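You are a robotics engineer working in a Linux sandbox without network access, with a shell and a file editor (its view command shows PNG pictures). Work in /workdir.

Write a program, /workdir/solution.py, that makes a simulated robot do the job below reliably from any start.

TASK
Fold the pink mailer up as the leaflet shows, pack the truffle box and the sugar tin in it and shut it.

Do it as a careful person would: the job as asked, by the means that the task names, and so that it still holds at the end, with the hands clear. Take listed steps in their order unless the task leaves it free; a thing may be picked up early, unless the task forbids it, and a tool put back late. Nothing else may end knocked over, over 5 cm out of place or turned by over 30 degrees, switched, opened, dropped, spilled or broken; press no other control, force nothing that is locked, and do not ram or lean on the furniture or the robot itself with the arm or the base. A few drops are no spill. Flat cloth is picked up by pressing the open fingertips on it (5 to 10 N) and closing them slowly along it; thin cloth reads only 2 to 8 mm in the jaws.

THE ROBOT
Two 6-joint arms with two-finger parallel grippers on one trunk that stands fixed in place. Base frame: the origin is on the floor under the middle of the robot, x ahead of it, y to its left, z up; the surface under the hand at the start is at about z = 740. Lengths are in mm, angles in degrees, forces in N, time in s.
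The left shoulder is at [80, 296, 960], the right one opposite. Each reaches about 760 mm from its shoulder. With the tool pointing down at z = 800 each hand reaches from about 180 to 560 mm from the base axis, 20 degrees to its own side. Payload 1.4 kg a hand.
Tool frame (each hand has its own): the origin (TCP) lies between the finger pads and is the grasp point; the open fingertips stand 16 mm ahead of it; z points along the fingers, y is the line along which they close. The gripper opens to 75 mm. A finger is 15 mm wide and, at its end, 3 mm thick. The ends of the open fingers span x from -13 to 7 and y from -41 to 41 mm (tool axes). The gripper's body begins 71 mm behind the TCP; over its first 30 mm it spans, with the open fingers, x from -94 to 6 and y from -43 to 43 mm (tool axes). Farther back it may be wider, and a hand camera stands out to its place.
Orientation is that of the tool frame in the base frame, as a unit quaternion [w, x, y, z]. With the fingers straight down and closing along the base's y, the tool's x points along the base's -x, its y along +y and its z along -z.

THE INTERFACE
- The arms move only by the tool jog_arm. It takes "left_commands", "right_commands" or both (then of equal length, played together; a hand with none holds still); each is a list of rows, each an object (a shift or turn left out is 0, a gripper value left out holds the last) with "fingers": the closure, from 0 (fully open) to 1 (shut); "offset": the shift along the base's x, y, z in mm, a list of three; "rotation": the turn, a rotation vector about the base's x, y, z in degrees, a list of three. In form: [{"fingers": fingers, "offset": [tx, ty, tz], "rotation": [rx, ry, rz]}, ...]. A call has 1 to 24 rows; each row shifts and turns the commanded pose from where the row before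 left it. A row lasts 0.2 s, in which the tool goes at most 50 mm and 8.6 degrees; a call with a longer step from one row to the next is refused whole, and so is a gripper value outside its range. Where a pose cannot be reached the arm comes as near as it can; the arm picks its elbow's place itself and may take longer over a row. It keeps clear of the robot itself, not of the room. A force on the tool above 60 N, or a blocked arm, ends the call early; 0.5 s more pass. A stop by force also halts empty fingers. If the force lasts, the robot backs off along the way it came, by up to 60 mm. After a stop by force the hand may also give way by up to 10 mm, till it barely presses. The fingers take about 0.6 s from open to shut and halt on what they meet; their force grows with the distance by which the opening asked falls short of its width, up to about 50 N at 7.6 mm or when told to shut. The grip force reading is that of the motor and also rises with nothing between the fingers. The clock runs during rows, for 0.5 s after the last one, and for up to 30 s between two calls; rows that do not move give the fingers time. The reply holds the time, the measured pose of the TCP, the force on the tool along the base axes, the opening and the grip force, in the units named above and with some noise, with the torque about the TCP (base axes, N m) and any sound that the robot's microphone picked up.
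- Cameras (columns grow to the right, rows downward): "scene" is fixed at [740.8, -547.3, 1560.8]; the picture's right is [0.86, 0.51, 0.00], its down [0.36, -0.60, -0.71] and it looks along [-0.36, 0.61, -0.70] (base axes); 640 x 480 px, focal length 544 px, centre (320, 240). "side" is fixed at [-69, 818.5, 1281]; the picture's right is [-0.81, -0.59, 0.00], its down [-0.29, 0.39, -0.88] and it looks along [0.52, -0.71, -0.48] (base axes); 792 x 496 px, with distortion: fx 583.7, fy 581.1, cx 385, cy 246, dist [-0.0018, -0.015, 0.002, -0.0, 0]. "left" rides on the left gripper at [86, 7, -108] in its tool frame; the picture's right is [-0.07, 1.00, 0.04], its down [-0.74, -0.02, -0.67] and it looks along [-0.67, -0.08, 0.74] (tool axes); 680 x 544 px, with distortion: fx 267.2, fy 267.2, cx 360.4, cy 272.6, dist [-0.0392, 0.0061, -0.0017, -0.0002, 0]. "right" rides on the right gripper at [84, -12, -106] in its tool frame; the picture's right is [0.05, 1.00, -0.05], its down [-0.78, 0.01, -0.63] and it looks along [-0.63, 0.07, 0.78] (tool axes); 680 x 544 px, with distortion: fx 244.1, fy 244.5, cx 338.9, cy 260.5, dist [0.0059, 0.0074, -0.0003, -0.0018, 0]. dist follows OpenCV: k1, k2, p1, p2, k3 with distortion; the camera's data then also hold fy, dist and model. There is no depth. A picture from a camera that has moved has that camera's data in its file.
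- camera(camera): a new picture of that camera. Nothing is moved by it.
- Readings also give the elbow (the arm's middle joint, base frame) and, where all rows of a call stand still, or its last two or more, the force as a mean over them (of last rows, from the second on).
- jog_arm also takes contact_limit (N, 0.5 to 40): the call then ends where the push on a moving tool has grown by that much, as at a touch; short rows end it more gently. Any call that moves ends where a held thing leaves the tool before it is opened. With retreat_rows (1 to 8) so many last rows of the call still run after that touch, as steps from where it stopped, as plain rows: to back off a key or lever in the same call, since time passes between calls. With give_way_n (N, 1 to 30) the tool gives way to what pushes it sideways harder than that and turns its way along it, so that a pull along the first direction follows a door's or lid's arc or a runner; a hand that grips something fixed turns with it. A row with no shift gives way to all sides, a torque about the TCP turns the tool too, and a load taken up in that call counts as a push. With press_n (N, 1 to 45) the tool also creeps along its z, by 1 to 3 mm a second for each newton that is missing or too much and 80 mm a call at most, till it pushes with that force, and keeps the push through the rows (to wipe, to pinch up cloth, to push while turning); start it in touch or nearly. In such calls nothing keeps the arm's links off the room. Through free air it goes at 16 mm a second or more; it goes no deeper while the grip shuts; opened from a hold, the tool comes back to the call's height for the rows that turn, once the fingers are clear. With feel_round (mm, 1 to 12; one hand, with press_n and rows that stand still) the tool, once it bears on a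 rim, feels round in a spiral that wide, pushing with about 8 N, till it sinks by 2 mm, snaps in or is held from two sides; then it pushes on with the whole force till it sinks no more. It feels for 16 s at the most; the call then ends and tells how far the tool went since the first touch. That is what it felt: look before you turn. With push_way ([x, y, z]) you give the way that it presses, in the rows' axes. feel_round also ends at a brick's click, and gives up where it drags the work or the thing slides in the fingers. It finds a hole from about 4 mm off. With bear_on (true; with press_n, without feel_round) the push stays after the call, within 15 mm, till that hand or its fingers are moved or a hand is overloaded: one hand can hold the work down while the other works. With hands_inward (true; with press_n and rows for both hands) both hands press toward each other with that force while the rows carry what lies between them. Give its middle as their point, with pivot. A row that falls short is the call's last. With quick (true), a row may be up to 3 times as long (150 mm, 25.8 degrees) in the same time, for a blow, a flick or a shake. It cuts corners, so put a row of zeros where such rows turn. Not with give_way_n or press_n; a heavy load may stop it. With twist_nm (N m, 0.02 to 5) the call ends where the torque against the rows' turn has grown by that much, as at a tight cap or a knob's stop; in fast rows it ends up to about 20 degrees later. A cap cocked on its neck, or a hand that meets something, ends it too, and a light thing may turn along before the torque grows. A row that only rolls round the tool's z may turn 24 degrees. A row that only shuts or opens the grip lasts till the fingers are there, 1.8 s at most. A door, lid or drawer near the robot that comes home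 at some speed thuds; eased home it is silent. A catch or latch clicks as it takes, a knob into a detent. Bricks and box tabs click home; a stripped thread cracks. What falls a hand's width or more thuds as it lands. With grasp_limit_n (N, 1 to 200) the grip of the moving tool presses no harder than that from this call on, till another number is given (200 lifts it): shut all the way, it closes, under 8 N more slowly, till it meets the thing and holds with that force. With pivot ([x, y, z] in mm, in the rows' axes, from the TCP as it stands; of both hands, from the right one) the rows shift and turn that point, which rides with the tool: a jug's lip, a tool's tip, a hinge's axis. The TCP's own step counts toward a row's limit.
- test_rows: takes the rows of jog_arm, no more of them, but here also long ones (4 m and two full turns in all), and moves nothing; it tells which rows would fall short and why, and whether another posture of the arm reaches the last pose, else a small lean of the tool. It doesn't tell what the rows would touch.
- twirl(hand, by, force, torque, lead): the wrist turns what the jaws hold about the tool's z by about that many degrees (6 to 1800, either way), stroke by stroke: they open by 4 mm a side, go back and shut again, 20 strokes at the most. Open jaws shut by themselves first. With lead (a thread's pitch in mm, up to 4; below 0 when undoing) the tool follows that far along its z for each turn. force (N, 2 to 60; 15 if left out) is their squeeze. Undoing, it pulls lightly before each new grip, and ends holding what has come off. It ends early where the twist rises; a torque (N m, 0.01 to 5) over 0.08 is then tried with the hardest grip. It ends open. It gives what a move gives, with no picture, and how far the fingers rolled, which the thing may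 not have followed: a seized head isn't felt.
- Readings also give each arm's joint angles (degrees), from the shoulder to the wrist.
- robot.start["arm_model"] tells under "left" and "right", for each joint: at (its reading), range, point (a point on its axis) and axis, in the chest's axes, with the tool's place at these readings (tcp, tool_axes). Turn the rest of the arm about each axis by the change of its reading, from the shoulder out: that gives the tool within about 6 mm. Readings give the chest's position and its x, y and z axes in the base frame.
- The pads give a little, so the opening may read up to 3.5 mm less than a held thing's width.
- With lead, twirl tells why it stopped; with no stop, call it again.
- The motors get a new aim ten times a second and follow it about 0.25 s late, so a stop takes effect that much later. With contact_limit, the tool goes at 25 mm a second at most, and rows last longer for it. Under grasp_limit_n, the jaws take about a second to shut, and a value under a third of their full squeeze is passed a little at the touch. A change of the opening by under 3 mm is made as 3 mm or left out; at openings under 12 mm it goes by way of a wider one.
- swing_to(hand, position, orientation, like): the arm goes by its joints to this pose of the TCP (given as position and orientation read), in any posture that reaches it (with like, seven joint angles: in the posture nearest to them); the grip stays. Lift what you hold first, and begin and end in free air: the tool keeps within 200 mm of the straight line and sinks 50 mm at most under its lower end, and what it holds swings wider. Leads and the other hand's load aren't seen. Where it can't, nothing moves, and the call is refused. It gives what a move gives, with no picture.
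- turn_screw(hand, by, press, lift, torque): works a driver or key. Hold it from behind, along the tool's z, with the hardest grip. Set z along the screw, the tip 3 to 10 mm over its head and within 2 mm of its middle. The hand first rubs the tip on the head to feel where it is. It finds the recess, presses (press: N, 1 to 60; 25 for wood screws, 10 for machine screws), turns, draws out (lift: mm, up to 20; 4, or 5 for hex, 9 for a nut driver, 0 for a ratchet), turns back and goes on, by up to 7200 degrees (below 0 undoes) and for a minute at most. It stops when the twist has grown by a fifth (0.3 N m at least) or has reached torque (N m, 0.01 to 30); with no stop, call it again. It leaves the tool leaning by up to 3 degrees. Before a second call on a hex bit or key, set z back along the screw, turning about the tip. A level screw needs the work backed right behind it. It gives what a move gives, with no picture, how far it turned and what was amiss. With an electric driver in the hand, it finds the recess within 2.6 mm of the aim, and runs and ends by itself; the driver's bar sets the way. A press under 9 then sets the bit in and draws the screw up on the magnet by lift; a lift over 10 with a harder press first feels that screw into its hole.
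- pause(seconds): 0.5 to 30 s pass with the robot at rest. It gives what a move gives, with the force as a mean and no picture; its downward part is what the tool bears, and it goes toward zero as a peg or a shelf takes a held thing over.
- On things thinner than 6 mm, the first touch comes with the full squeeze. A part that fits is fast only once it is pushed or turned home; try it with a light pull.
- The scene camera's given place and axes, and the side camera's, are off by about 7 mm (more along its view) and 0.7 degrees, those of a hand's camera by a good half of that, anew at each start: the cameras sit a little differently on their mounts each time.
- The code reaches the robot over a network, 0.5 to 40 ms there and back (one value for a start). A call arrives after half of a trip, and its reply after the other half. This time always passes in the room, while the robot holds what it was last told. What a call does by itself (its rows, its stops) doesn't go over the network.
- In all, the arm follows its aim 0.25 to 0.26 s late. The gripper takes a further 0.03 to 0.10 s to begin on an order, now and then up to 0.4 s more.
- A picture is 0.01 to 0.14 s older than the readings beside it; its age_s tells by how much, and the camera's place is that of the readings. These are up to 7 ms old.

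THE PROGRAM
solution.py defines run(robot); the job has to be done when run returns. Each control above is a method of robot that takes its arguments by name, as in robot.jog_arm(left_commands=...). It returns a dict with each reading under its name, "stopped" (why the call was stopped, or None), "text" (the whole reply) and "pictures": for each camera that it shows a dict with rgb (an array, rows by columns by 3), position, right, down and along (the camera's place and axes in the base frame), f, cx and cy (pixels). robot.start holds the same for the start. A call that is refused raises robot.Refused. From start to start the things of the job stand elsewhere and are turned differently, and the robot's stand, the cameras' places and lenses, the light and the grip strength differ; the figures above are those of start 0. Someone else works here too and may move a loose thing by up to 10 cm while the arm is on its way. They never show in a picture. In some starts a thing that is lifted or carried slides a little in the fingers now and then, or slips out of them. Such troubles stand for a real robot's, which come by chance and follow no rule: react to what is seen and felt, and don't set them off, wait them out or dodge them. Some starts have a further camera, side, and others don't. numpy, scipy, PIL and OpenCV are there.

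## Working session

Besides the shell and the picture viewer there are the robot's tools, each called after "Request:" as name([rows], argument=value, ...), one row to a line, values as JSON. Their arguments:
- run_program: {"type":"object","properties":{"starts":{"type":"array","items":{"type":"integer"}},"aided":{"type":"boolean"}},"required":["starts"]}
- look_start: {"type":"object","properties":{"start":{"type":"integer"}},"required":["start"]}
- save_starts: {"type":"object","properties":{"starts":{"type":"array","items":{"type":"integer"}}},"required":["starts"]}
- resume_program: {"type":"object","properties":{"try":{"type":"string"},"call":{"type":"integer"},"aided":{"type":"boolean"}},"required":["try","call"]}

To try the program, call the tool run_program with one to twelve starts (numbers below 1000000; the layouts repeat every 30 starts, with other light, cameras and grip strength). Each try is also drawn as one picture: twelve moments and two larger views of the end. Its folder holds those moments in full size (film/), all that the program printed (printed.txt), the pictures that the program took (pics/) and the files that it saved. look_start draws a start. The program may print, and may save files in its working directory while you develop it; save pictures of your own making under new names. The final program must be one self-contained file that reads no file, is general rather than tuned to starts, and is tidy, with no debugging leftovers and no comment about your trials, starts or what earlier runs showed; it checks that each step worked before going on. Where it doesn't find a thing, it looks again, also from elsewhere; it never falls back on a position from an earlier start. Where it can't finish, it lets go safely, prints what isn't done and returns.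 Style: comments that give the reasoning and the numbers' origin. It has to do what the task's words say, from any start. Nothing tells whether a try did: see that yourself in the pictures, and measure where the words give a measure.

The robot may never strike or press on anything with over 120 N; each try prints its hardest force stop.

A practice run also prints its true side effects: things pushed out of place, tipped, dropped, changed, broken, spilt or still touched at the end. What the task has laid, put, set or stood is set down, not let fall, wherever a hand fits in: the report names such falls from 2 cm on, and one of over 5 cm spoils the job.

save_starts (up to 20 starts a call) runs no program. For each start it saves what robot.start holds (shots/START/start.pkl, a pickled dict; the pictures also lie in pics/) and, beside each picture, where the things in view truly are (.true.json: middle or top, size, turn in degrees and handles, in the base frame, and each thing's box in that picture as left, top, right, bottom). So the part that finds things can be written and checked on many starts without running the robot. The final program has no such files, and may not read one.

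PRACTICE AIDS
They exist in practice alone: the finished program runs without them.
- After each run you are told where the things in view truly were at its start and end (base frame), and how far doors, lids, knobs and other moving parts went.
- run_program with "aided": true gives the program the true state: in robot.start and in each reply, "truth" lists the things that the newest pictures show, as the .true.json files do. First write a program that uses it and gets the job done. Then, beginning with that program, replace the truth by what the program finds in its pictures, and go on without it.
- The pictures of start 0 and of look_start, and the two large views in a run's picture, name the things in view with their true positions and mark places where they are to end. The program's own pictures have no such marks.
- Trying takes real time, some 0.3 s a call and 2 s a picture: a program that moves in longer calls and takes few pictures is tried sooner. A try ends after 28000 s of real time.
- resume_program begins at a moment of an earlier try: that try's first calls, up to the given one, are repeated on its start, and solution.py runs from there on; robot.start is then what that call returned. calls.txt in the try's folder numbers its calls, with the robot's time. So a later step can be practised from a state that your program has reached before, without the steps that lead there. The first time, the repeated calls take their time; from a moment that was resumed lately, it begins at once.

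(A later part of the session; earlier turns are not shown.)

```bash
cd /workdir; cat src/e_motion.py
```

```text
# ------------------------------------------------------------------------------------------------
# Moving.  The joints are springs, so a push is made by commanding each joint beyond its place by
# torque / stiffness, and it is felt from how far the joints stay behind their command.
# ------------------------------------------------------------------------------------------------

STIFFNESS = np.radians([80, 80, 80, 10, 10, 10])  # N m per degree, from pressing on the table
FRICTION_LAG = vec(0.16, 0.32, 0.26, 0.3, 0.24, 0.2)  # degrees by which a moving joint trails
OPEN = 75.0
TIP = vec(2, 0, 16)  # the middle of the fingers' ends
PAD = vec(1, 0, 8)  # where shut jaws bear on card
PALM = vec(6, 0, -64)  # the edge of the gripper's body between the fingers


class Aim:
    """A waypoint: the tool point `at` lies at `point` and pushes with `force`; the jaws are `gap` apart."""

    def __init__(self, point, axes, gap, at=TIP, force=(0, 0, 0)):
        self.point, self.axes, self.gap = vec(*point), axes, gap
        self.at, self.force = vec(*at), vec(*force)
        self.pose = pose_of(axes, self.point - axes @ self.at)
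        self.shapes = {}

    def but(self, shift=0, **changes):
        given = dict(point=self.point + shift, axes=self.axes, gap=self.gap, at=self.at, force=self.force)
        return Aim(**given | changes)

    def slack(self, shift=0):
        return self.but(shift, force=(0, 0, 0))

    def carried(self, change):
        turn = change[:3, :3]
        return self.but(point=place(change, self.point), axes=turn @ self.axes, force=turn @ self.force)

    def toward(self, other, share):
        def mix(first, second):
            return first + (second - first) * share

        return Aim(mix(place(self.pose, other.at), other.point),
                   rot(rotvec_of(other.axes @ self.axes.T) * share) @ self.axes,
                   mix(self.gap, other.gap), other.at, mix(self.force, other.force))


def tool_axes(camera_heading, lean=(0, 0)):
    """Fingers down, the camera toward a heading, then the wrist leant by so many degrees along x and y."""
    return rot((-lean[1], lean[0], 0)) @ rot_z(camera_heading) @ np.diag([1.0, -1, -1])


def balls(*stations):
    """A row of touching balls through stations (x, y, z, radius)."""
    return np.vstack([steps(vec(*a), vec(*b), max(4, 0.4 * (a[3] + b[3]))) for a, b in zip(stations, stations[1:])])


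# The robot's shape as balls, from the given sizes and from pictures.  A finger is a three-cornered
# plate: its edge on the camera's side runs along z, the other at 45 degrees.
FINGER_BALLS = np.vstack([balls((5.7, 1.3, 14.7, 1.3), (-4, 11, -48, 11)),
                          balls((-1.5, 1.3, 14.7, 1.3), (-30, 6, -22, 6), (-52, 9, -43, 10), (-82, 12, -58, 15))])
HAND_BALLS = np.vstack([*(balls((-82, y, -68, 13), (-6, y, -68, 13)) for y in (-30, 0, 30)),
                        balls((-44, 0, -166, 29), (-44, 0, -100, 29)), balls((-10, 0, -120, 9), (75, 0, -120, 9)),
                        [(90, 0, -116, 24)]])
LINK_BALLS = [balls((0, 0, 130, 33), (0, 0, 264, 38)), balls((0, 0, 0, 48), (60, 0, 60, 48), (110, 0, 60, 30), (245, 0, 60, 30)),
              vec((0, 0, 0, 36), (74, 0, 50, 32), (74, 0, 70, 32))]
FINGERS = 2 * len(FINGER_BALLS)
GRIPPER = FINGERS + len(HAND_BALLS)
RADII = np.vstack([FINGER_BALLS, FINGER_BALLS, HAND_BALLS, *LINK_BALLS])[:, 3]


def arm_balls(side, q, gap):
    """The balls' centres: first the fingers, then the rest of the hand, then the links."""
    *links, _, tool = link_poses(side, q)
    finger = FINGER_BALLS + vec(0, gap / 2, 0, 0)
    parts = [(tool, np.vstack([finger, finger * vec(1, -1, 1, 1), HAND_BALLS])), *zip(links, LINK_BALLS)]
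    return np.vstack([place(pose, part[:, :3]) for pose, part in parts])


class Arm:
    """One arm: what it was told, what it reads, and where it truly is."""

    def __init__(self, side, reply):
        self.side, self.sign = side, SIDES[side]
        self.calibration = Calibration(side)
        self.correction = np.eye(4)
        self.way_out, self.load = [], None
        self.lag, self.trim = np.zeros(6), np.zeros(6)
        self.read(reply)
        self.told_gap = self.gap
        self.start_afresh()

    def read(self, reply):
        w, x, y, z = reply[f"{self.side}_orientation"]
        self.reading = pose_of(Rotation.from_quat([x, y, z, w]).as_matrix(), reply[f"{self.side}_position"])
        self.joints = solve_joints(self.side, self.reading)[0]
        self.gap = reply[f"{self.side}_width"]

    def start_afresh(self):
        self.told, self.wanted, self.lag = self.reading, self.joints, np.zeros(6)
        self.aim_here()

    def aim_here(self):
        pose = self.correction @ tool_pose(self.side, self.wanted + self.calibration.joint_error(self.wanted))
        self.aim = Aim(place(pose, TIP), pose[:3, :3], self.told_gap)

    @property
    def pose(self):
        error = self.calibration.joint_error(self.joints, self.aim.force, self.aim.at)
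        return self.correction @ tool_pose(self.side, self.joints + error)

    @property
    def point(self):
        return place(self.pose, self.aim.at)

    @property
    def push(self):
        """The force that the tool exerts, good to a newton or two."""
        behind = (solve_joints(self.side, self.told)[0] - self.lag - self.trim - self.joints) / FRICTION_LAG
        slopes = levers(self.side, self.joints, self.aim.at) / (STIFFNESS * FRICTION_LAG)[:, None]
        return np.linalg.lstsq(slopes, behind, rcond=None)[0]

    def joints_for(self, aim):
        """What the joints should read at an aim, what to add for its force, and the room to the limits."""
        q = solve_joints(self.side, inverse(self.correction) @ aim.pose)
        wanted = q[0] - self.calibration.joint_error(q[0], aim.force, aim.at)
        spring = levers(self.side, wanted, aim.at) @ aim.force / STIFFNESS
        return wanted, spring, min(q[1], (wanted + spring - JOINT_LOW).min(), (JOINT_HIGH - wanted - spring).min())

    def shape_at(self, aim):
        """The arm's balls where they are and where they are commanded to be, and its room to its own limits.
        The robot keeps itself clear by the commanded posture, keeps its hands 160 mm ahead of its middle,
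        and takes an arm for blocked whose joint stays some 20 degrees behind."""
        if self.side not in aim.shapes:
            wanted, spring, joint_room = self.joints_for(aim)
            q = solve_joints(self.side, inverse(self.correction) @ aim.pose)[0]
            told = arm_balls(self.side, wanted + spring, aim.gap)
            room = min(2 * joint_room, 4 * (17 - np.abs(spring).max()),
                       (told[:, 0] - RADII)[np.r_[:GRIPPER, -3:0]].min() - 160)
            aim.shapes[self.side] = (place(self.correction, arm_balls(self.side, q, aim.gap)), told,
                                     room if joint_room > 0 else joint_room - 50)
        return aim.shapes[self.side]

    def row_to(self, aim):
        wanted, spring, _ = self.joints_for(aim)
        self.lag = np.clip(self.lag + 2 * (wanted - self.wanted), -FRICTION_LAG, FRICTION_LAG)
        change = change_between(self.told, tool_pose(self.side, wanted + spring + self.lag + self.trim))
        change /= max(1, norm(change[:3]) / 49, norm(change[3:]) / 8.5)
        self.told = pose_of(rot(change[3:]) @ self.told[:3, :3], self.told[:3, 3] + change[:3])
        self.aim, self.wanted = aim, wanted
        gap = 0 if self.load else aim.gap
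        if abs(gap - self.told_gap) > 3.1 or gap == 0:  # The jaws make no steps under 3 mm.
            self.told_gap = gap
        return {"offset": change[:3].tolist(), "rotation": change[3:].tolist(),
                "fingers": float(np.clip(1 - self.told_gap / OPEN, 0, 1))}


class Rig:
    """Both arms and the cameras, with what is known of the things that they must keep clear of."""

    def __init__(self, robot):
        self.robot = robot
        self.left, self.right = self.arms = [Arm(side, robot.start) for side in SIDES]
        self.fixed_cameras = [name for name in ("scene", "side") if name in robot.start["pictures"]]
        self.mailer, self.surroundings = None, None
        self.goods, self.packed = {}, {}  # those on the table, and those in the mailer
        self.clicks = 0

    @property
    def table(self):
        return self.mailer.middle[2] - HALF_CARD

    def other(self, arm):
        return self.left if arm is self.right else self.right

    def take(self, reply):
        for arm in self.arms:
            arm.read(reply)
        self.clicks += reply["text"].count("click")

    def follow(self, paths, speed=30, rest=0, **options):
        """Runs arms through their lists of aims side by side, at `speed` millimetres a row."""
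        rows = [{arm: arm.aim for arm in paths}]
        for i in range(max(len(path) for path in paths.values())):
            legs = {arm: (rows[-1][arm], path[min(i, len(path) - 1)]) for arm, path in paths.items()}
            # A newton of push is some 4 mm of command.
            count = math.ceil(max(max(norm(end.point - place(start.pose, end.at)) / speed, 0.5,
                                      norm(end.force - start.force) * 4 / max(speed, 10),
                                      norm(rotvec_of(end.axes @ start.axes.T)) / min(7.5, speed))
                                  for start, end in legs.values()) - 1e-6)
            rows += [{arm: start.toward(end, (k + 1) / count) for arm, (start, end) in legs.items()} for k in range(count)]
        rows = rows[1:] + rows[-1:] * rest
        for first in range(0, len(rows), 24):
            reply = self.robot.jog_arm(**options, **{
                f"{arm.side}_commands": [arm.row_to(row[arm]) for row in rows[first:first + 24]] for arm in paths})
            self.take(reply)
            stopped = reply["stopped"] or ("out of reach" if "short" in reply["text"] else "")
            if stopped:
                debug(stopped, reply["left_contact_force"], reply["right_contact_force"])
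                holding = {arm: [arm.aim] for arm in self.arms if arm.aim.force.any()}
                for arm in self.arms:
                    arm.start_afresh()
                if "left the tool" not in stopped or any(arm.load for arm in self.arms):
                    raise Trouble(f"a move ended early: {stopped}")
                # Card that gives way between the jaws also counts as a thing lost.
                done = first + int(re.search(r"row (\d+)", stopped)[1]) - 1
                return self.follow(holding | {arm: [row[arm] for row in rows[done:]] for arm in paths}, speed, **options)

    def move(self, arm, *aims, **options):
        self.follow({arm: aims}, **options)

    def room(self, arm, aim, beside=None, mailer=None, touching=()):
        """An arm's least spare room (about millimetres) at an aim, with the other arm at the aim `beside`.
        The fingers may touch the table, card that lies on it and the panels and goods named."""
        mailer = mailer or self.mailer
        centres, told, own_room = arm.shape_at(aim)
        if own_room < -50:
            return own_room
        spare = [own_room, (centres[:, 2] - RADII)[FINGERS:].min() - self.table - 8,
                 (mailer.distance(centres[FINGERS:]) - RADII[FINGERS:]).min() - 3,
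                 (mailer.distance(centres[:FINGERS], [*mailer.lying(), *touching]) - RADII[:FINGERS]).min() * 2]
        if self.surroundings:
            spare.append((self.surroundings.room(centres) - RADII).min() - 5)
        spare += [(cdist(centres, good.corners).min(1) - RADII).min() for name, good in self.goods.items() if name not in touching]
        if beside:
            others = self.other(arm).shape_at(beside)
            true, told = (cdist(*pair) - RADII - RADII[:, None] for pair in zip((centres, told), others))
            spare += [true.min() - 3, told[GRIPPER:].min() - 22, told[:, GRIPPER:].min() - 22]
        return min(spare)

    def travel(self, arm, goal):
        """Takes one arm through free air, joint by joint, by way of a detour if the straight way is blocked."""
        other, start = self.other(arm), arm.aim.slack()
        arm.correction = arm.calibration.root

        def between(first, last):
            ends = [solve_joints(arm.side, inverse(arm.correction) @ aim.pose)[0] for aim in (first, last)]
            poses = [arm.correction @ tool_pose(arm.side, q) for q in steps(*ends, 2.5)[1:-1]]
            return [Aim(place(pose, TIP), pose[:3, :3], last.gap) for pose in poses] + [last]

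        def spare(aim):
            least = min(self.room(arm, aim, other.aim), place(aim.pose, TIP)[2] - self.table)
            if not arm.load:
                return least
            load = place(aim.pose, arm.load.corners)
            return min(least, self.mailer.distance(load).min(), self.surroundings.room(load).min(), load[:, 2].min() - self.table)

        def room_along(path, at_first, at_last, worst=-np.inf):
            # Near its ends a path can have no more room than they have.
            least = np.inf
            for k in sorted(range(len(path) - 1), key=lambda k: abs(k - len(path) / 2)):
                least = min(least, spare(path[k]) - min(30, at_first - 2 + 2 * k, at_last + 2 * (len(path) - k - 3)))
                if least < worst:
                    break
            return least

        def exits(aim):
            ways = [-aim.axes[:, 2], *itertools.product((-1, 0, 1), (-1, 0, 1), (0.4, 1.5))]
            ends = [end for end in (aim.but(90 * unit(way)) for way in ways) if arm.joints_for(end)[2] > 0]
            ends.sort(key=lambda end: -room_along([*between(aim, end), end], spare(aim), np.inf))
            return [[], *([end] for end in ends[:4]), *([end, end.but(80 * EZ)] for end in ends[:1])]

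        def routes():
            yield start, goal
            ways = itertools.product(exits(start), ([], [self.parked(arm)]), exits(goal))
            yield from sorted(([start, *out, *middle, *back[::-1], goal] for out, middle, back in ways), key=len)

        at_start, at_goal, best = spare(start), spare(goal), (-np.inf, None)
        for route in routes():
            if all(arm.joints_for(aim)[2] > 0 for aim in route[1:]):
                path = [aim for leg in zip(route, route[1:]) for aim in between(*leg)]
                best = max(best, (room_along(path, at_start, at_goal, best[0]), path), key=lambda entry: entry[0])
                if best[0] >= 0:
                    break
        if best[0] < 0: explain_travel(self, arm, best, at_start, at_goal)
        if best[1] is None or min(map(spare, best[1])) < min(0, at_start, at_goal) - 4:
            raise Trouble(f"no free way for the {arm.side} arm")
        # Every second point is a row, and the last rows slow down.
        *path, before, goal = start, *best[1]
        self.move(arm, *path[1::2], *(before.toward(goal, share) for share in (0, 0.7, 1)), speed=48)
        # What is left of the miss in free air is the error in the robot's own weight compensation.
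        arm.trim = arm.trim + 0.3 * (arm.wanted - arm.joints)

    def bring(self, goals):
        """Takes the arms to their goals in turn.  The second first makes way if it has to."""
        (first, goal), *_ = goals.items()
        if self.room(first, goal, self.other(first).aim) < min(15, self.room(first, goal)):
            self.park(self.other(first))
        for arm, goal in goals.items():
            self.travel(arm, goal)

    def parked(self, arm):
        return Aim((330, -340 * arm.sign, self.table + 200), tool_axes(180), arm.aim.gap)

    def park(self, *arms):
        for arm in arms:
            if norm(place(arm.aim.pose, TIP) - self.parked(arm).point) > 20:
                self.travel(arm, self.parked(arm))

    def fixed_views(self):
        return [View(self.robot.camera(camera=name)["pictures"][name]) for name in self.fixed_cameras]

    def view(self, arm):
        """A hand's picture, with the calibrated pose of its camera and the other arm masked."""
        view = View(self.robot.camera(camera=arm.side)["pictures"][arm.side])
        arm.correction = arm.calibration.root
        view.side, view.joints, view.gap = arm.side, arm.joints, arm.gap
        view.mount = inverse(arm.reading) @ view.pose
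        view.pose = arm.pose @ arm.calibration.mount(view.mount)
        view.anchor, view.doubt = arm.pose[:3, 3], vec(1.5, 1.5, 1.5, 0.35, 0.35, 0.35)
        centres = self.other(arm).shape_at(self.other(arm).aim)[0]
        sizes = 1.25 * RADII * view.focal[0] / np.maximum((centres - view.eye) @ view.pose[:3, 2], 40)
        for pixel, size in zip(view.pixels(centres[GRIPPER:]), sizes[GRIPPER:]):
            cv2.circle(view.hidden, tuple(int(c) for c in pixel), int(size), 1, -1)
        return view
```

```bash
cd /workdir; cat src/f_table.py src/g_survey.py src/h_strokes.py
```

```text
# ------------------------------------------------------------------------------------------------
# Seeing the goods, and what else is on the table.
# ------------------------------------------------------------------------------------------------

BOX, TIN = "truffle box", "sugar tin"
USUAL_SIZE = {BOX: vec(105, 46, 22), TIN: vec(52.5, 52.5, 19)}  # from pictures; they vary by up to 9 %
COMPASS = vec(*((cos(angle), sin(angle)) for angle in range(0, 360, 15)))


class Good:
    """The box or the tin, with its frame in the middle of its underside."""

    def __init__(self, name, size, pose):
        self.name, self.size, self.pose = name, size, pose
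        rim = (COMPASS if name == TIN else COMPASS / np.abs(COMPASS).max(1, keepdims=True)) * size[:2] / 2
        self.corners = place(pose, [(*point, z) for z in (0, size[2]) for point in rim])
        self.middle = place(pose, size[2] / 2 * EZ)

    def carried(self, change):
        return Good(self.name, self.size, change @ self.pose)


def outlines_of(mask):
    outlines = cv2.findContours(mask, cv2.RETR_EXTERNAL, cv2.CHAIN_APPROX_SIMPLE)[0]
    return [outline[:, 0] for outline in outlines if cv2.contourArea(outline) > 25]


def blobs(view, name):
    """Outlines of what is dark brown, for the box, or golden, for the tin."""
    red, green, blue = np.moveaxis(view.rgb, -1, 0)
    if name == BOX:
        brown = (red < 0.68) & (red > 1.06 * blue + 0.025) & (green > 0.94 * blue) & (red > 1.04 * green)
        mask = cv2.morphologyEx(cv2.medianBlur(brown.astype(np.uint8), 3), cv2.MORPH_CLOSE, disc(2))
        # Thin lines of that colour also run along the card's edges.
        return outlines_of(cv2.morphologyEx(cv2.drawContours(mask, outlines_of(mask), -1, 1, -1), cv2.MORPH_OPEN, disc(3)))
    # The rim behind the white label is thin and pale: it counts where it joins strong gold.
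    yellowness = (1 - blue / green) * (red > 0.4) * (green > 0.55 * red) * (green < 1.02 * red)
    labels = cv2.connectedComponents(cv2.morphologyEx((yellowness > 0.1).astype(np.uint8), cv2.MORPH_CLOSE, disc(1)))[1]
    return outlines_of(np.isin(labels, np.unique(labels[yellowness > 0.33])).astype(np.uint8))


def fit_good(view, outline, guess, doubt):
    """Shifts, turns and scales a good, each by about its doubt, to fit an outline.
    Gives the good and its miss as a share of the outline's size."""
    def changed(x):
        return Good(guess.name, guess.size * (1 + x[6] * doubt[6]), guess.pose @ motion(x[:6] * doubt[:6], np.zeros(3)))

    seen = (outline @ COMPASS.T).max(0) + 0.5
    fit = least_squares(lambda x: np.r_[(view.pixels(changed(x).corners) @ COMPASS.T).max(0) - seen, x],
                        np.zeros(7), max_nfev=12)
    return changed(fit.x), norm(fit.fun[:-7]) / math.sqrt(len(COMPASS)) / seen.mean()


def sightings(view, name, level):
    """What could be this good in a view, lying at this height, each with its miss.  The box may lie on its side."""
    for outline in blobs(view, name):
        on_top = view.on_level(outline, level + USUAL_SIZE[name][2] / 2)
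        middle, sides, yaw = cv2.minAreaRect(on_top[:, :2].astype(np.float32))
        if 0.7 < max(sides) / USUAL_SIZE[name][0] < 2.2 and min(sides) > 18 and 150 < middle[0] < 900:
            pose = pose_of(rot_z(yaw + 90 * (sides[1] > sides[0])), (*middle, level))
            for size in [USUAL_SIZE[name], USUAL_SIZE[name][[0, 2, 1]]][:1 + (name == BOX)]:
                good, miss = fit_good(view, outline, Good(name, size, pose), vec(20, 20, 0.01, 0.01, 0.01, 20, 0.1))
                if miss < 0.05 and 0.86 < good.size[0] / size[0] < 1.16:
                    yield good, miss
                    break


def find_good(views, name, level):
    """The sighting that most views agree with, or None.  A near view and a close fit count most."""
    found = [(good, 1 / ((miss + 0.02) * norm(view.eye - good.middle)))
             for view in views for good, miss in sightings(view, name, level)]
    scores = [own + sum(weight for other, weight in found if norm(other.middle - good.middle) < 20) for good, own in found]
    return found[int(np.argmax(scores))][0] if found else None


class Surroundings:
    """The table's front edge and the things that stand on it, other than the mailer and the goods.  Only what
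    lies in the table's plane comes out in the same place when all views are projected on it."""

    def __init__(self, views, mailer, goods):
        self.level = mailer.middle[2] - HALF_CARD
        points = map_points(self.level)
        bare = mailer.distance(points.reshape(-1, 3)).reshape(MAP_SHAPE) > 10
        layers = []
        for view in views:
            hidden, pixels = view.hidden.copy(), view.pixels(points)
            for good in goods:
                cv2.fillConvexPoly(hidden, cv2.convexHull(view.pixels(1.4 * good.corners - 0.4 * good.middle).astype(int)), 1)
            rgb = np.dstack([sample(channel, pixels) for channel in np.moveaxis(view.rgb, -1, 0)])
            rgb[(sample(hidden, pixels, 1) > 0.5) | ~bare] = np.nan
            layers.append([np.ptp(rgb, axis=-1) / rgb.max(-1), *np.gradient(np.log(rgb[..., 1]))])
        colourful, *slopes = np.ma.median(np.ma.masked_invalid(layers), 0).filled(0)

        things = cv2.morphologyEx((colourful > 0.25).astype(np.uint8), cv2.MORPH_OPEN, disc(1))
        self.edge, self.inward = self.front_edge(points, np.dstack(slopes) * (cv2.dilate(things, disc(2)) == 0)[..., None])
        things = cv2.dilate(things * (self.inside(points) > 8), disc(1))
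        # The leaflet's white foot shows only as a long edge that comes near its coloured drawings.
        edges = (np.hypot(*slopes) > 0.05) & (self.inside(points) > 250)
        _, labels, sizes, _ = cv2.connectedComponentsWithStats(cv2.dilate(edges.astype(np.uint8), disc(1)))
        near = np.unique(labels[edges & (cv2.dilate(things, disc(20)) > 0)])
        things |= edges & np.isin(labels, near[sizes[near, cv2.CC_STAT_WIDTH] * MAP_CELL > 150])
        for good in goods:
            things[cdist(points.reshape(-1, 3), good.corners).min(1).reshape(MAP_SHAPE) < 22] = 0
        self.clear = cv2.distanceTransform(1 - things, cv2.DIST_L2, 5) * MAP_CELL

    @staticmethod
    def front_edge(points, slopes):
        """The straight line across the robot's front along which brightness changes most."""
        best = (-1, None, None)
        for angle in steps(-36, 36, 0.4):
            inward = vec(cos(angle), sin(angle), 0)
            across = np.abs(slopes @ inward[:2]) - np.abs(slopes @ vec(-inward[1], inward[0]))
            votes, lines = np.histogram(points @ inward / inward[0], 90, (100, 460), weights=np.clip(across, -0.02, 0.02))
            best = max(best, (votes.max(), lines[votes.argmax() + 1] * inward[0], inward), key=lambda entry: entry[0])
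        return best[1:]

    def inside(self, points):
        """How far points lie behind the table's front edge."""
        return points @ self.inward - self.edge

    def distance(self, points):
        """How far points are from the nearest thing, seen from above."""
        return sample(self.clear, ((points[..., :2] - MAP_CORNER) / MAP_CELL)[..., ::-1], 100) - MAP_CELL / 2

    def room(self, points):
        """Their distance in space.  None of those things but the leaflet, which leans away, is over 65 mm high."""
        return np.hypot(np.maximum(self.distance(points), 0), np.maximum(points[:, 2] - self.level - 65, 0))


# ------------------------------------------------------------------------------------------------
# Looking round.
# ------------------------------------------------------------------------------------------------

CAMERA_PLACE = vec(86, 0, -108)
CLEAR_SIGHT = unit((-0.45, 0, 0.89))  # the middle of what the hand does not hide from its camera


def sighting(target, axes, distance, gap=OPEN):
    """The aim from which the hand's camera sees a point from this far."""
    return Aim(target - distance * axes @ CLEAR_SIGHT + axes @ (TIP - CAMERA_PLACE), axes, gap)


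def calibration_aims(rig, arm, count=9):
    """Postures that show the blank and differ as much as they can, in a short round."""
    target = rig.mailer.point(0, 50, 0)
    homeward = heading(arm_root(arm.side) - target)
    choices = [sighting(target, tool_axes(homeward + turn, lean), distance) for turn in range(-100, 101, 25)
               for lean in itertools.product((-35, -15, 5, 25), (-35, -12, 12, 35)) for distance in (290, 370)]
    choices = [aim for aim in choices if aim.point[2] > rig.table + 120 and 260 < aim.point[0] < 540
               and rig.room(arm, aim, rig.other(arm).aim) > 20]
    joints = vec(arm.joints, *(arm.joints_for(aim)[0] for aim in choices))
    apart, picked = cdist(*[joints * vec(3, 2, 1.5, 1, 1.2, 0.6)] * 2), [0]
    for _ in range(min(count, len(choices))):
        picked.append(int(apart[picked].min(0).argmax()))
    tour = [picked.pop(0)]
    while picked:
        tour.append(picked.pop(int(np.abs(joints[picked] - joints[tour[-1]]).max(1).argmin())))
    return [choices[i - 1] for i in tour[1:]]


def adopt_calibration(rig, views, touches=()):
    calibrations, blank, miss = calibrate(views, touches, rig.mailer.pose)
    for view in (*views, *touches):
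        view.pose = blank @ inverse(rig.mailer.pose) @ view.pose
    rig.mailer = Mailer(blank)
    for arm in rig.arms:
        arm.calibration = calibrations[arm.side]
        arm.correction = arm.calibration.root
        arm.aim_here()
    return miss


def touch_blank(rig, arm):
    """A view with the fingertips resting on the blank, which tells how far they are from the camera."""
    points = sorted((rig.mailer.point(x, y, HALF_CARD) for x in (-50, 0, 50) for y in (-30, 30)),
                    key=lambda point: norm(point - arm_root(arm.side)))
    hold = choose((aim for point in points for aim in presses(rig, arm, point, 3, 0)), lambda aim: [rig.room(arm, aim)])
    rig.travel(arm, hold.slack(40 * EZ))
    rig.move(arm, hold.slack(), hold.but(force=-3 * EZ), speed=10)
    view = rig.view(arm)
    view.doubt = view.doubt * 2
    share = fit_mailer([view], rig.mailer, 0.01)[1]
    rig.move(arm, hold.slack(), hold.slack(60 * EZ))
    rig.park(arm)
    return [view] if share > 0.65 else []


def survey(rig):
    """Finds the blank and calibrates both arms on it.  Gives the hands' views."""
    views = [View(picture) for picture in rig.robot.start["pictures"].values()]
    rig.mailer = Mailer(search_blank(views, 741.5)[0])
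    views = []
    rig.park(*rig.arms)
    for arm in rig.arms:
        for aim in calibration_aims(rig, arm):
            rig.travel(arm, aim)
            view = rig.view(arm)
            yaw = round(heading(rig.mailer.axes[:, 0]))
            seen = search_blank([view], rig.mailer.middle[2], range(yaw - 9, yaw + 10, 3))[0]
            view.pose, view.doubt = rig.mailer.pose @ inverse(seen) @ view.pose, vec(8, 8, 8, 2, 2, 2)
            if [fit_mailer([view], rig.mailer, 0.01) for _ in range(2)][-1][1] > 0.65:
                views.append(view)
        rig.park(arm)
    adopt_calibration(rig, views)
    miss = adopt_calibration(rig, views, [view for arm in rig.arms for view in touch_blank(rig, arm)])
    print(f"Calibrated on {len(views)} pictures to {miss:.1f} mm.")
    return views


def map_table(rig, views):
    """Finds the goods and whatever else is on the table."""
    views = [*views, *map(rig.view, rig.arms)]
    for view in rig.fixed_views():
        view.doubt = view.doubt * 2
        if [fit_mailer([view], rig.mailer, 0.01) for _ in range(2)][-1][1] > 0.65:
            views.append(view)
    for name in (BOX, TIN):
        if good := find_good(views, name, rig.table):
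            rig.goods[name] = good
        else:
            seek(rig, name)
    rig.surroundings = Surroundings(views, rig.mailer, rig.goods.values())


def look(rig, *arms, shift=4, creases=None):
    """Measures the mailer anew from where these hands are, and corrects their own places by the same fit."""
    views = [rig.view(arm) for arm in arms]
    given = [view.pose for view in views]
    mailer, share = fit_mailer(views, rig.mailer, shift, creases)
    rig.mailer = mailer
    for arm, view, pose in zip(arms, views, given):
        arm.correction = view.pose @ inverse(pose) @ arm.calibration.root
    return share


# ------------------------------------------------------------------------------------------------
# Working with one hand while the other holds.  A stroke is a list of stages: an aim for the working
# hand, and the mailer as it is then.  A plan makes a stroke for a mailer.
# ------------------------------------------------------------------------------------------------


def choose(options, room_of, enough=6):
    """The first of the options that leaves enough room, or else the one that leaves most."""
    best = (-np.inf, None)
    for option in options:
        least = np.inf
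        for room in room_of(option):
            least = min(least, room)
            if least <= best[0]:
                break
        best = max(best, (least, option), key=lambda entry: entry[0])
        if best[0] >= enough:
            break
    explain(*best) if best[0] < enough else 0
    if best[0] < -4:
        raise Trouble("the hands find no room")
    return best[1]


def presses(rig, arm, point, force, gap):
    """Ways for a hand to press the card down with both fingertips at a point."""
    for lean, turn in itertools.product((15, 28, 40), (0, 25, -25, 45, -45, 75, -75)):
        toward = heading(arm_root(arm.side) - point) + turn
        press = Aim(point, tool_axes(toward, lean * vec(cos(toward), sin(toward))), gap, (6.5, 0, 16), -force * EZ)
        if rig.room(arm, press) > 0:
            yield press


def floor_holds(rig, arm, stages, rows=(0, 12, 24, -20, 33), columns=(0, 20, -20, 45, -45, 70, -70)):
    """Holds on the flat card, each after the aim that leads to it.  Those near the line of the stroke's push
    come first; with open jaws and 30 N a hold stands about 1 N m of twist."""
    points = [rig.mailer.point(x * arm.sign, y, HALF_CARD) for y in rows for x in columns]
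    twists = [max(abs(np.cross(aim.point - point, aim.force)[2]) for aim, _ in stages) for point in points]
    force = 12 + 1.4 * max(norm(aim.force) for aim, _ in stages)
    for twist, point in sorted(zip(twists, points), key=lambda entry: entry[0]):
        for press in presses(rig, arm, point, force, 70 if twist > 500 else 40) if twist < 1100 else ():
            yield press.slack(25 * EZ), press


def side_panels(side):
    return [f"{side} {part}" for part in ("outer wall", "wall top", "inner wall", "front ear", "back ear")]


def wall_grip(mailer, side, gap, lift=0, lean=0):
    """Jaws astride a side wall, the outer finger along its outside, the palm just on its top."""
    sign = SIDES[side]
    return Aim(mailer.point(sign * (OUTER_X + HALF_CARD), -34, 72 + lift),
               mailer.axes @ rot_y(sign * lean) @ tool_axes(-90, (0, -40)), gap, PALM - sign * max(gap, ROLLED_WALL) / 2 * EY)


def wall_holds(rig, arm, stages):
    """The hold on a finished side wall."""
    hold = wall_grip(rig.mailer, arm.side, ROLLED_WALL - 2.5).but(force=-12 * EZ)
    yield hold.slack(70 * EZ - 30 * hold.axes[:, 2]).but(gap=44), hold


def rim_holds(rig, arm, stages):
    """Both fingertips on a side wall's top, with the hand leaning out of the lid's way."""
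    for lean, row in itertools.product((52, 47, 58), (-22, -30)):
        axes = rig.mailer.axes @ tool_axes(90 - 90 * arm.sign, (lean * arm.sign, 0))
        hold = Aim(rig.mailer.point(91 * arm.sign, row, WALL_HEIGHT), axes, 44, (7, 0, 16), -18 * EZ)
        yield hold.slack(rig.mailer.way(12 * arm.sign, 0, 20)), hold


def coarse_first(stroke):
    """The stages in the order in which room is checked: the ends, then ever more between."""
    return [stroke[0], stroke[-1], *(stroke[k] for k in sorted(range(1, len(stroke) - 1), key=lambda k: -(k & -k)))]


def set_up(rig, arm, plans, touching, holds=floor_holds):
    """Picks a plan and brings the hand to its start.  The other hand takes hold of the mailer, unless it
    already holds it.  Gives the stroke's aims, for the mailer as it is seen from there."""
    holder, before = rig.other(arm), rig.mailer
    holding = holder.aim.force.any()

    def options():
        for plan in plans:
            stages = coarse_first(plan(before))
            if all(rig.room(arm, aim, None, state, touching) > -4 for aim, state in stages):
                for above, hold in [(holder.aim, holder.aim)] if holding else holds(rig, holder, stages):
                    yield plan, stages, above, hold

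    def room_of(option):
        _, stages, above, hold = option
        yield from (rig.room(arm, aim, braced(hold, aim), state, touching) for aim, state in stages)
        if not holding:
            yield from (rig.room(holder, above, aim, state) for aim, state in stages[:2])
            astride = hold.but(gap=above.gap)
            held = side_panels(holder.side) if hold.gap != above.gap else ()
            yield from (rig.room(holder, braced(astride, aim).but(8 * EZ * bool(held)), None, state) for aim, state in stages)

    plan, stages, above, hold = choose(options(), room_of)
    note(plan.keywords, place(inverse(before.pose), hold.point)[:2], before.axes.T @ hold.axes[:, 2] * 10)
    if holding:
        rig.travel(arm, stages[0][0])
        look(rig, arm)
    else:
        rig.bring({holder: above, arm: stages[0][0]})
        look(rig, arm, holder)
        above, hold = (aim.carried(rig.mailer.pose @ inverse(before.pose)) for aim in (above, hold))
        holder.way_out = [hold.slack(), hold.slack().but(gap=above.gap), above]
        rig.move(holder, *holder.way_out[::-1], hold, speed=15)
    return [aim for aim, _ in plan(rig.mailer)]


def braced(hold, aim):
    """The hold, pushing against the working hand: the card slides easily on the table."""
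    return hold.but(force=vec(*-0.7 * aim.force[:2], hold.force[2])) if aim.force.any() or hold.force[:2].any() else hold


def work(rig, arm, *aims, **options):
    holder = rig.other(arm)
    rig.follow({arm: aims, holder: [braced(holder.aim, aim) for aim in aims]}, **options)


def drive(rig, arm, aims, parts, most, **options):
    """Works through the aims in some parts.  Creases differ, so the push that was missing at the end of one
    part, up to `most`, is added in the next."""
    ways, extra = [unit(way + 1e-9) for way in np.gradient([aim.point for aim in aims], axis=0)], 0
    for part in [*np.array_split(range(len(aims)), parts), [-1]]:
        work(rig, arm, *(aims[k].but(force=aims[k].force + extra * ways[k]) for k in part), **options)
        extra = np.clip((arm.push - aims[part[-1]].force) @ ways[part[-1]], 0, most)
        if CHUNK: show(rig, arm); truth(rig, arm.side)


def let_go(rig, holder):
    rig.move(holder, *holder.way_out, speed=20)
```

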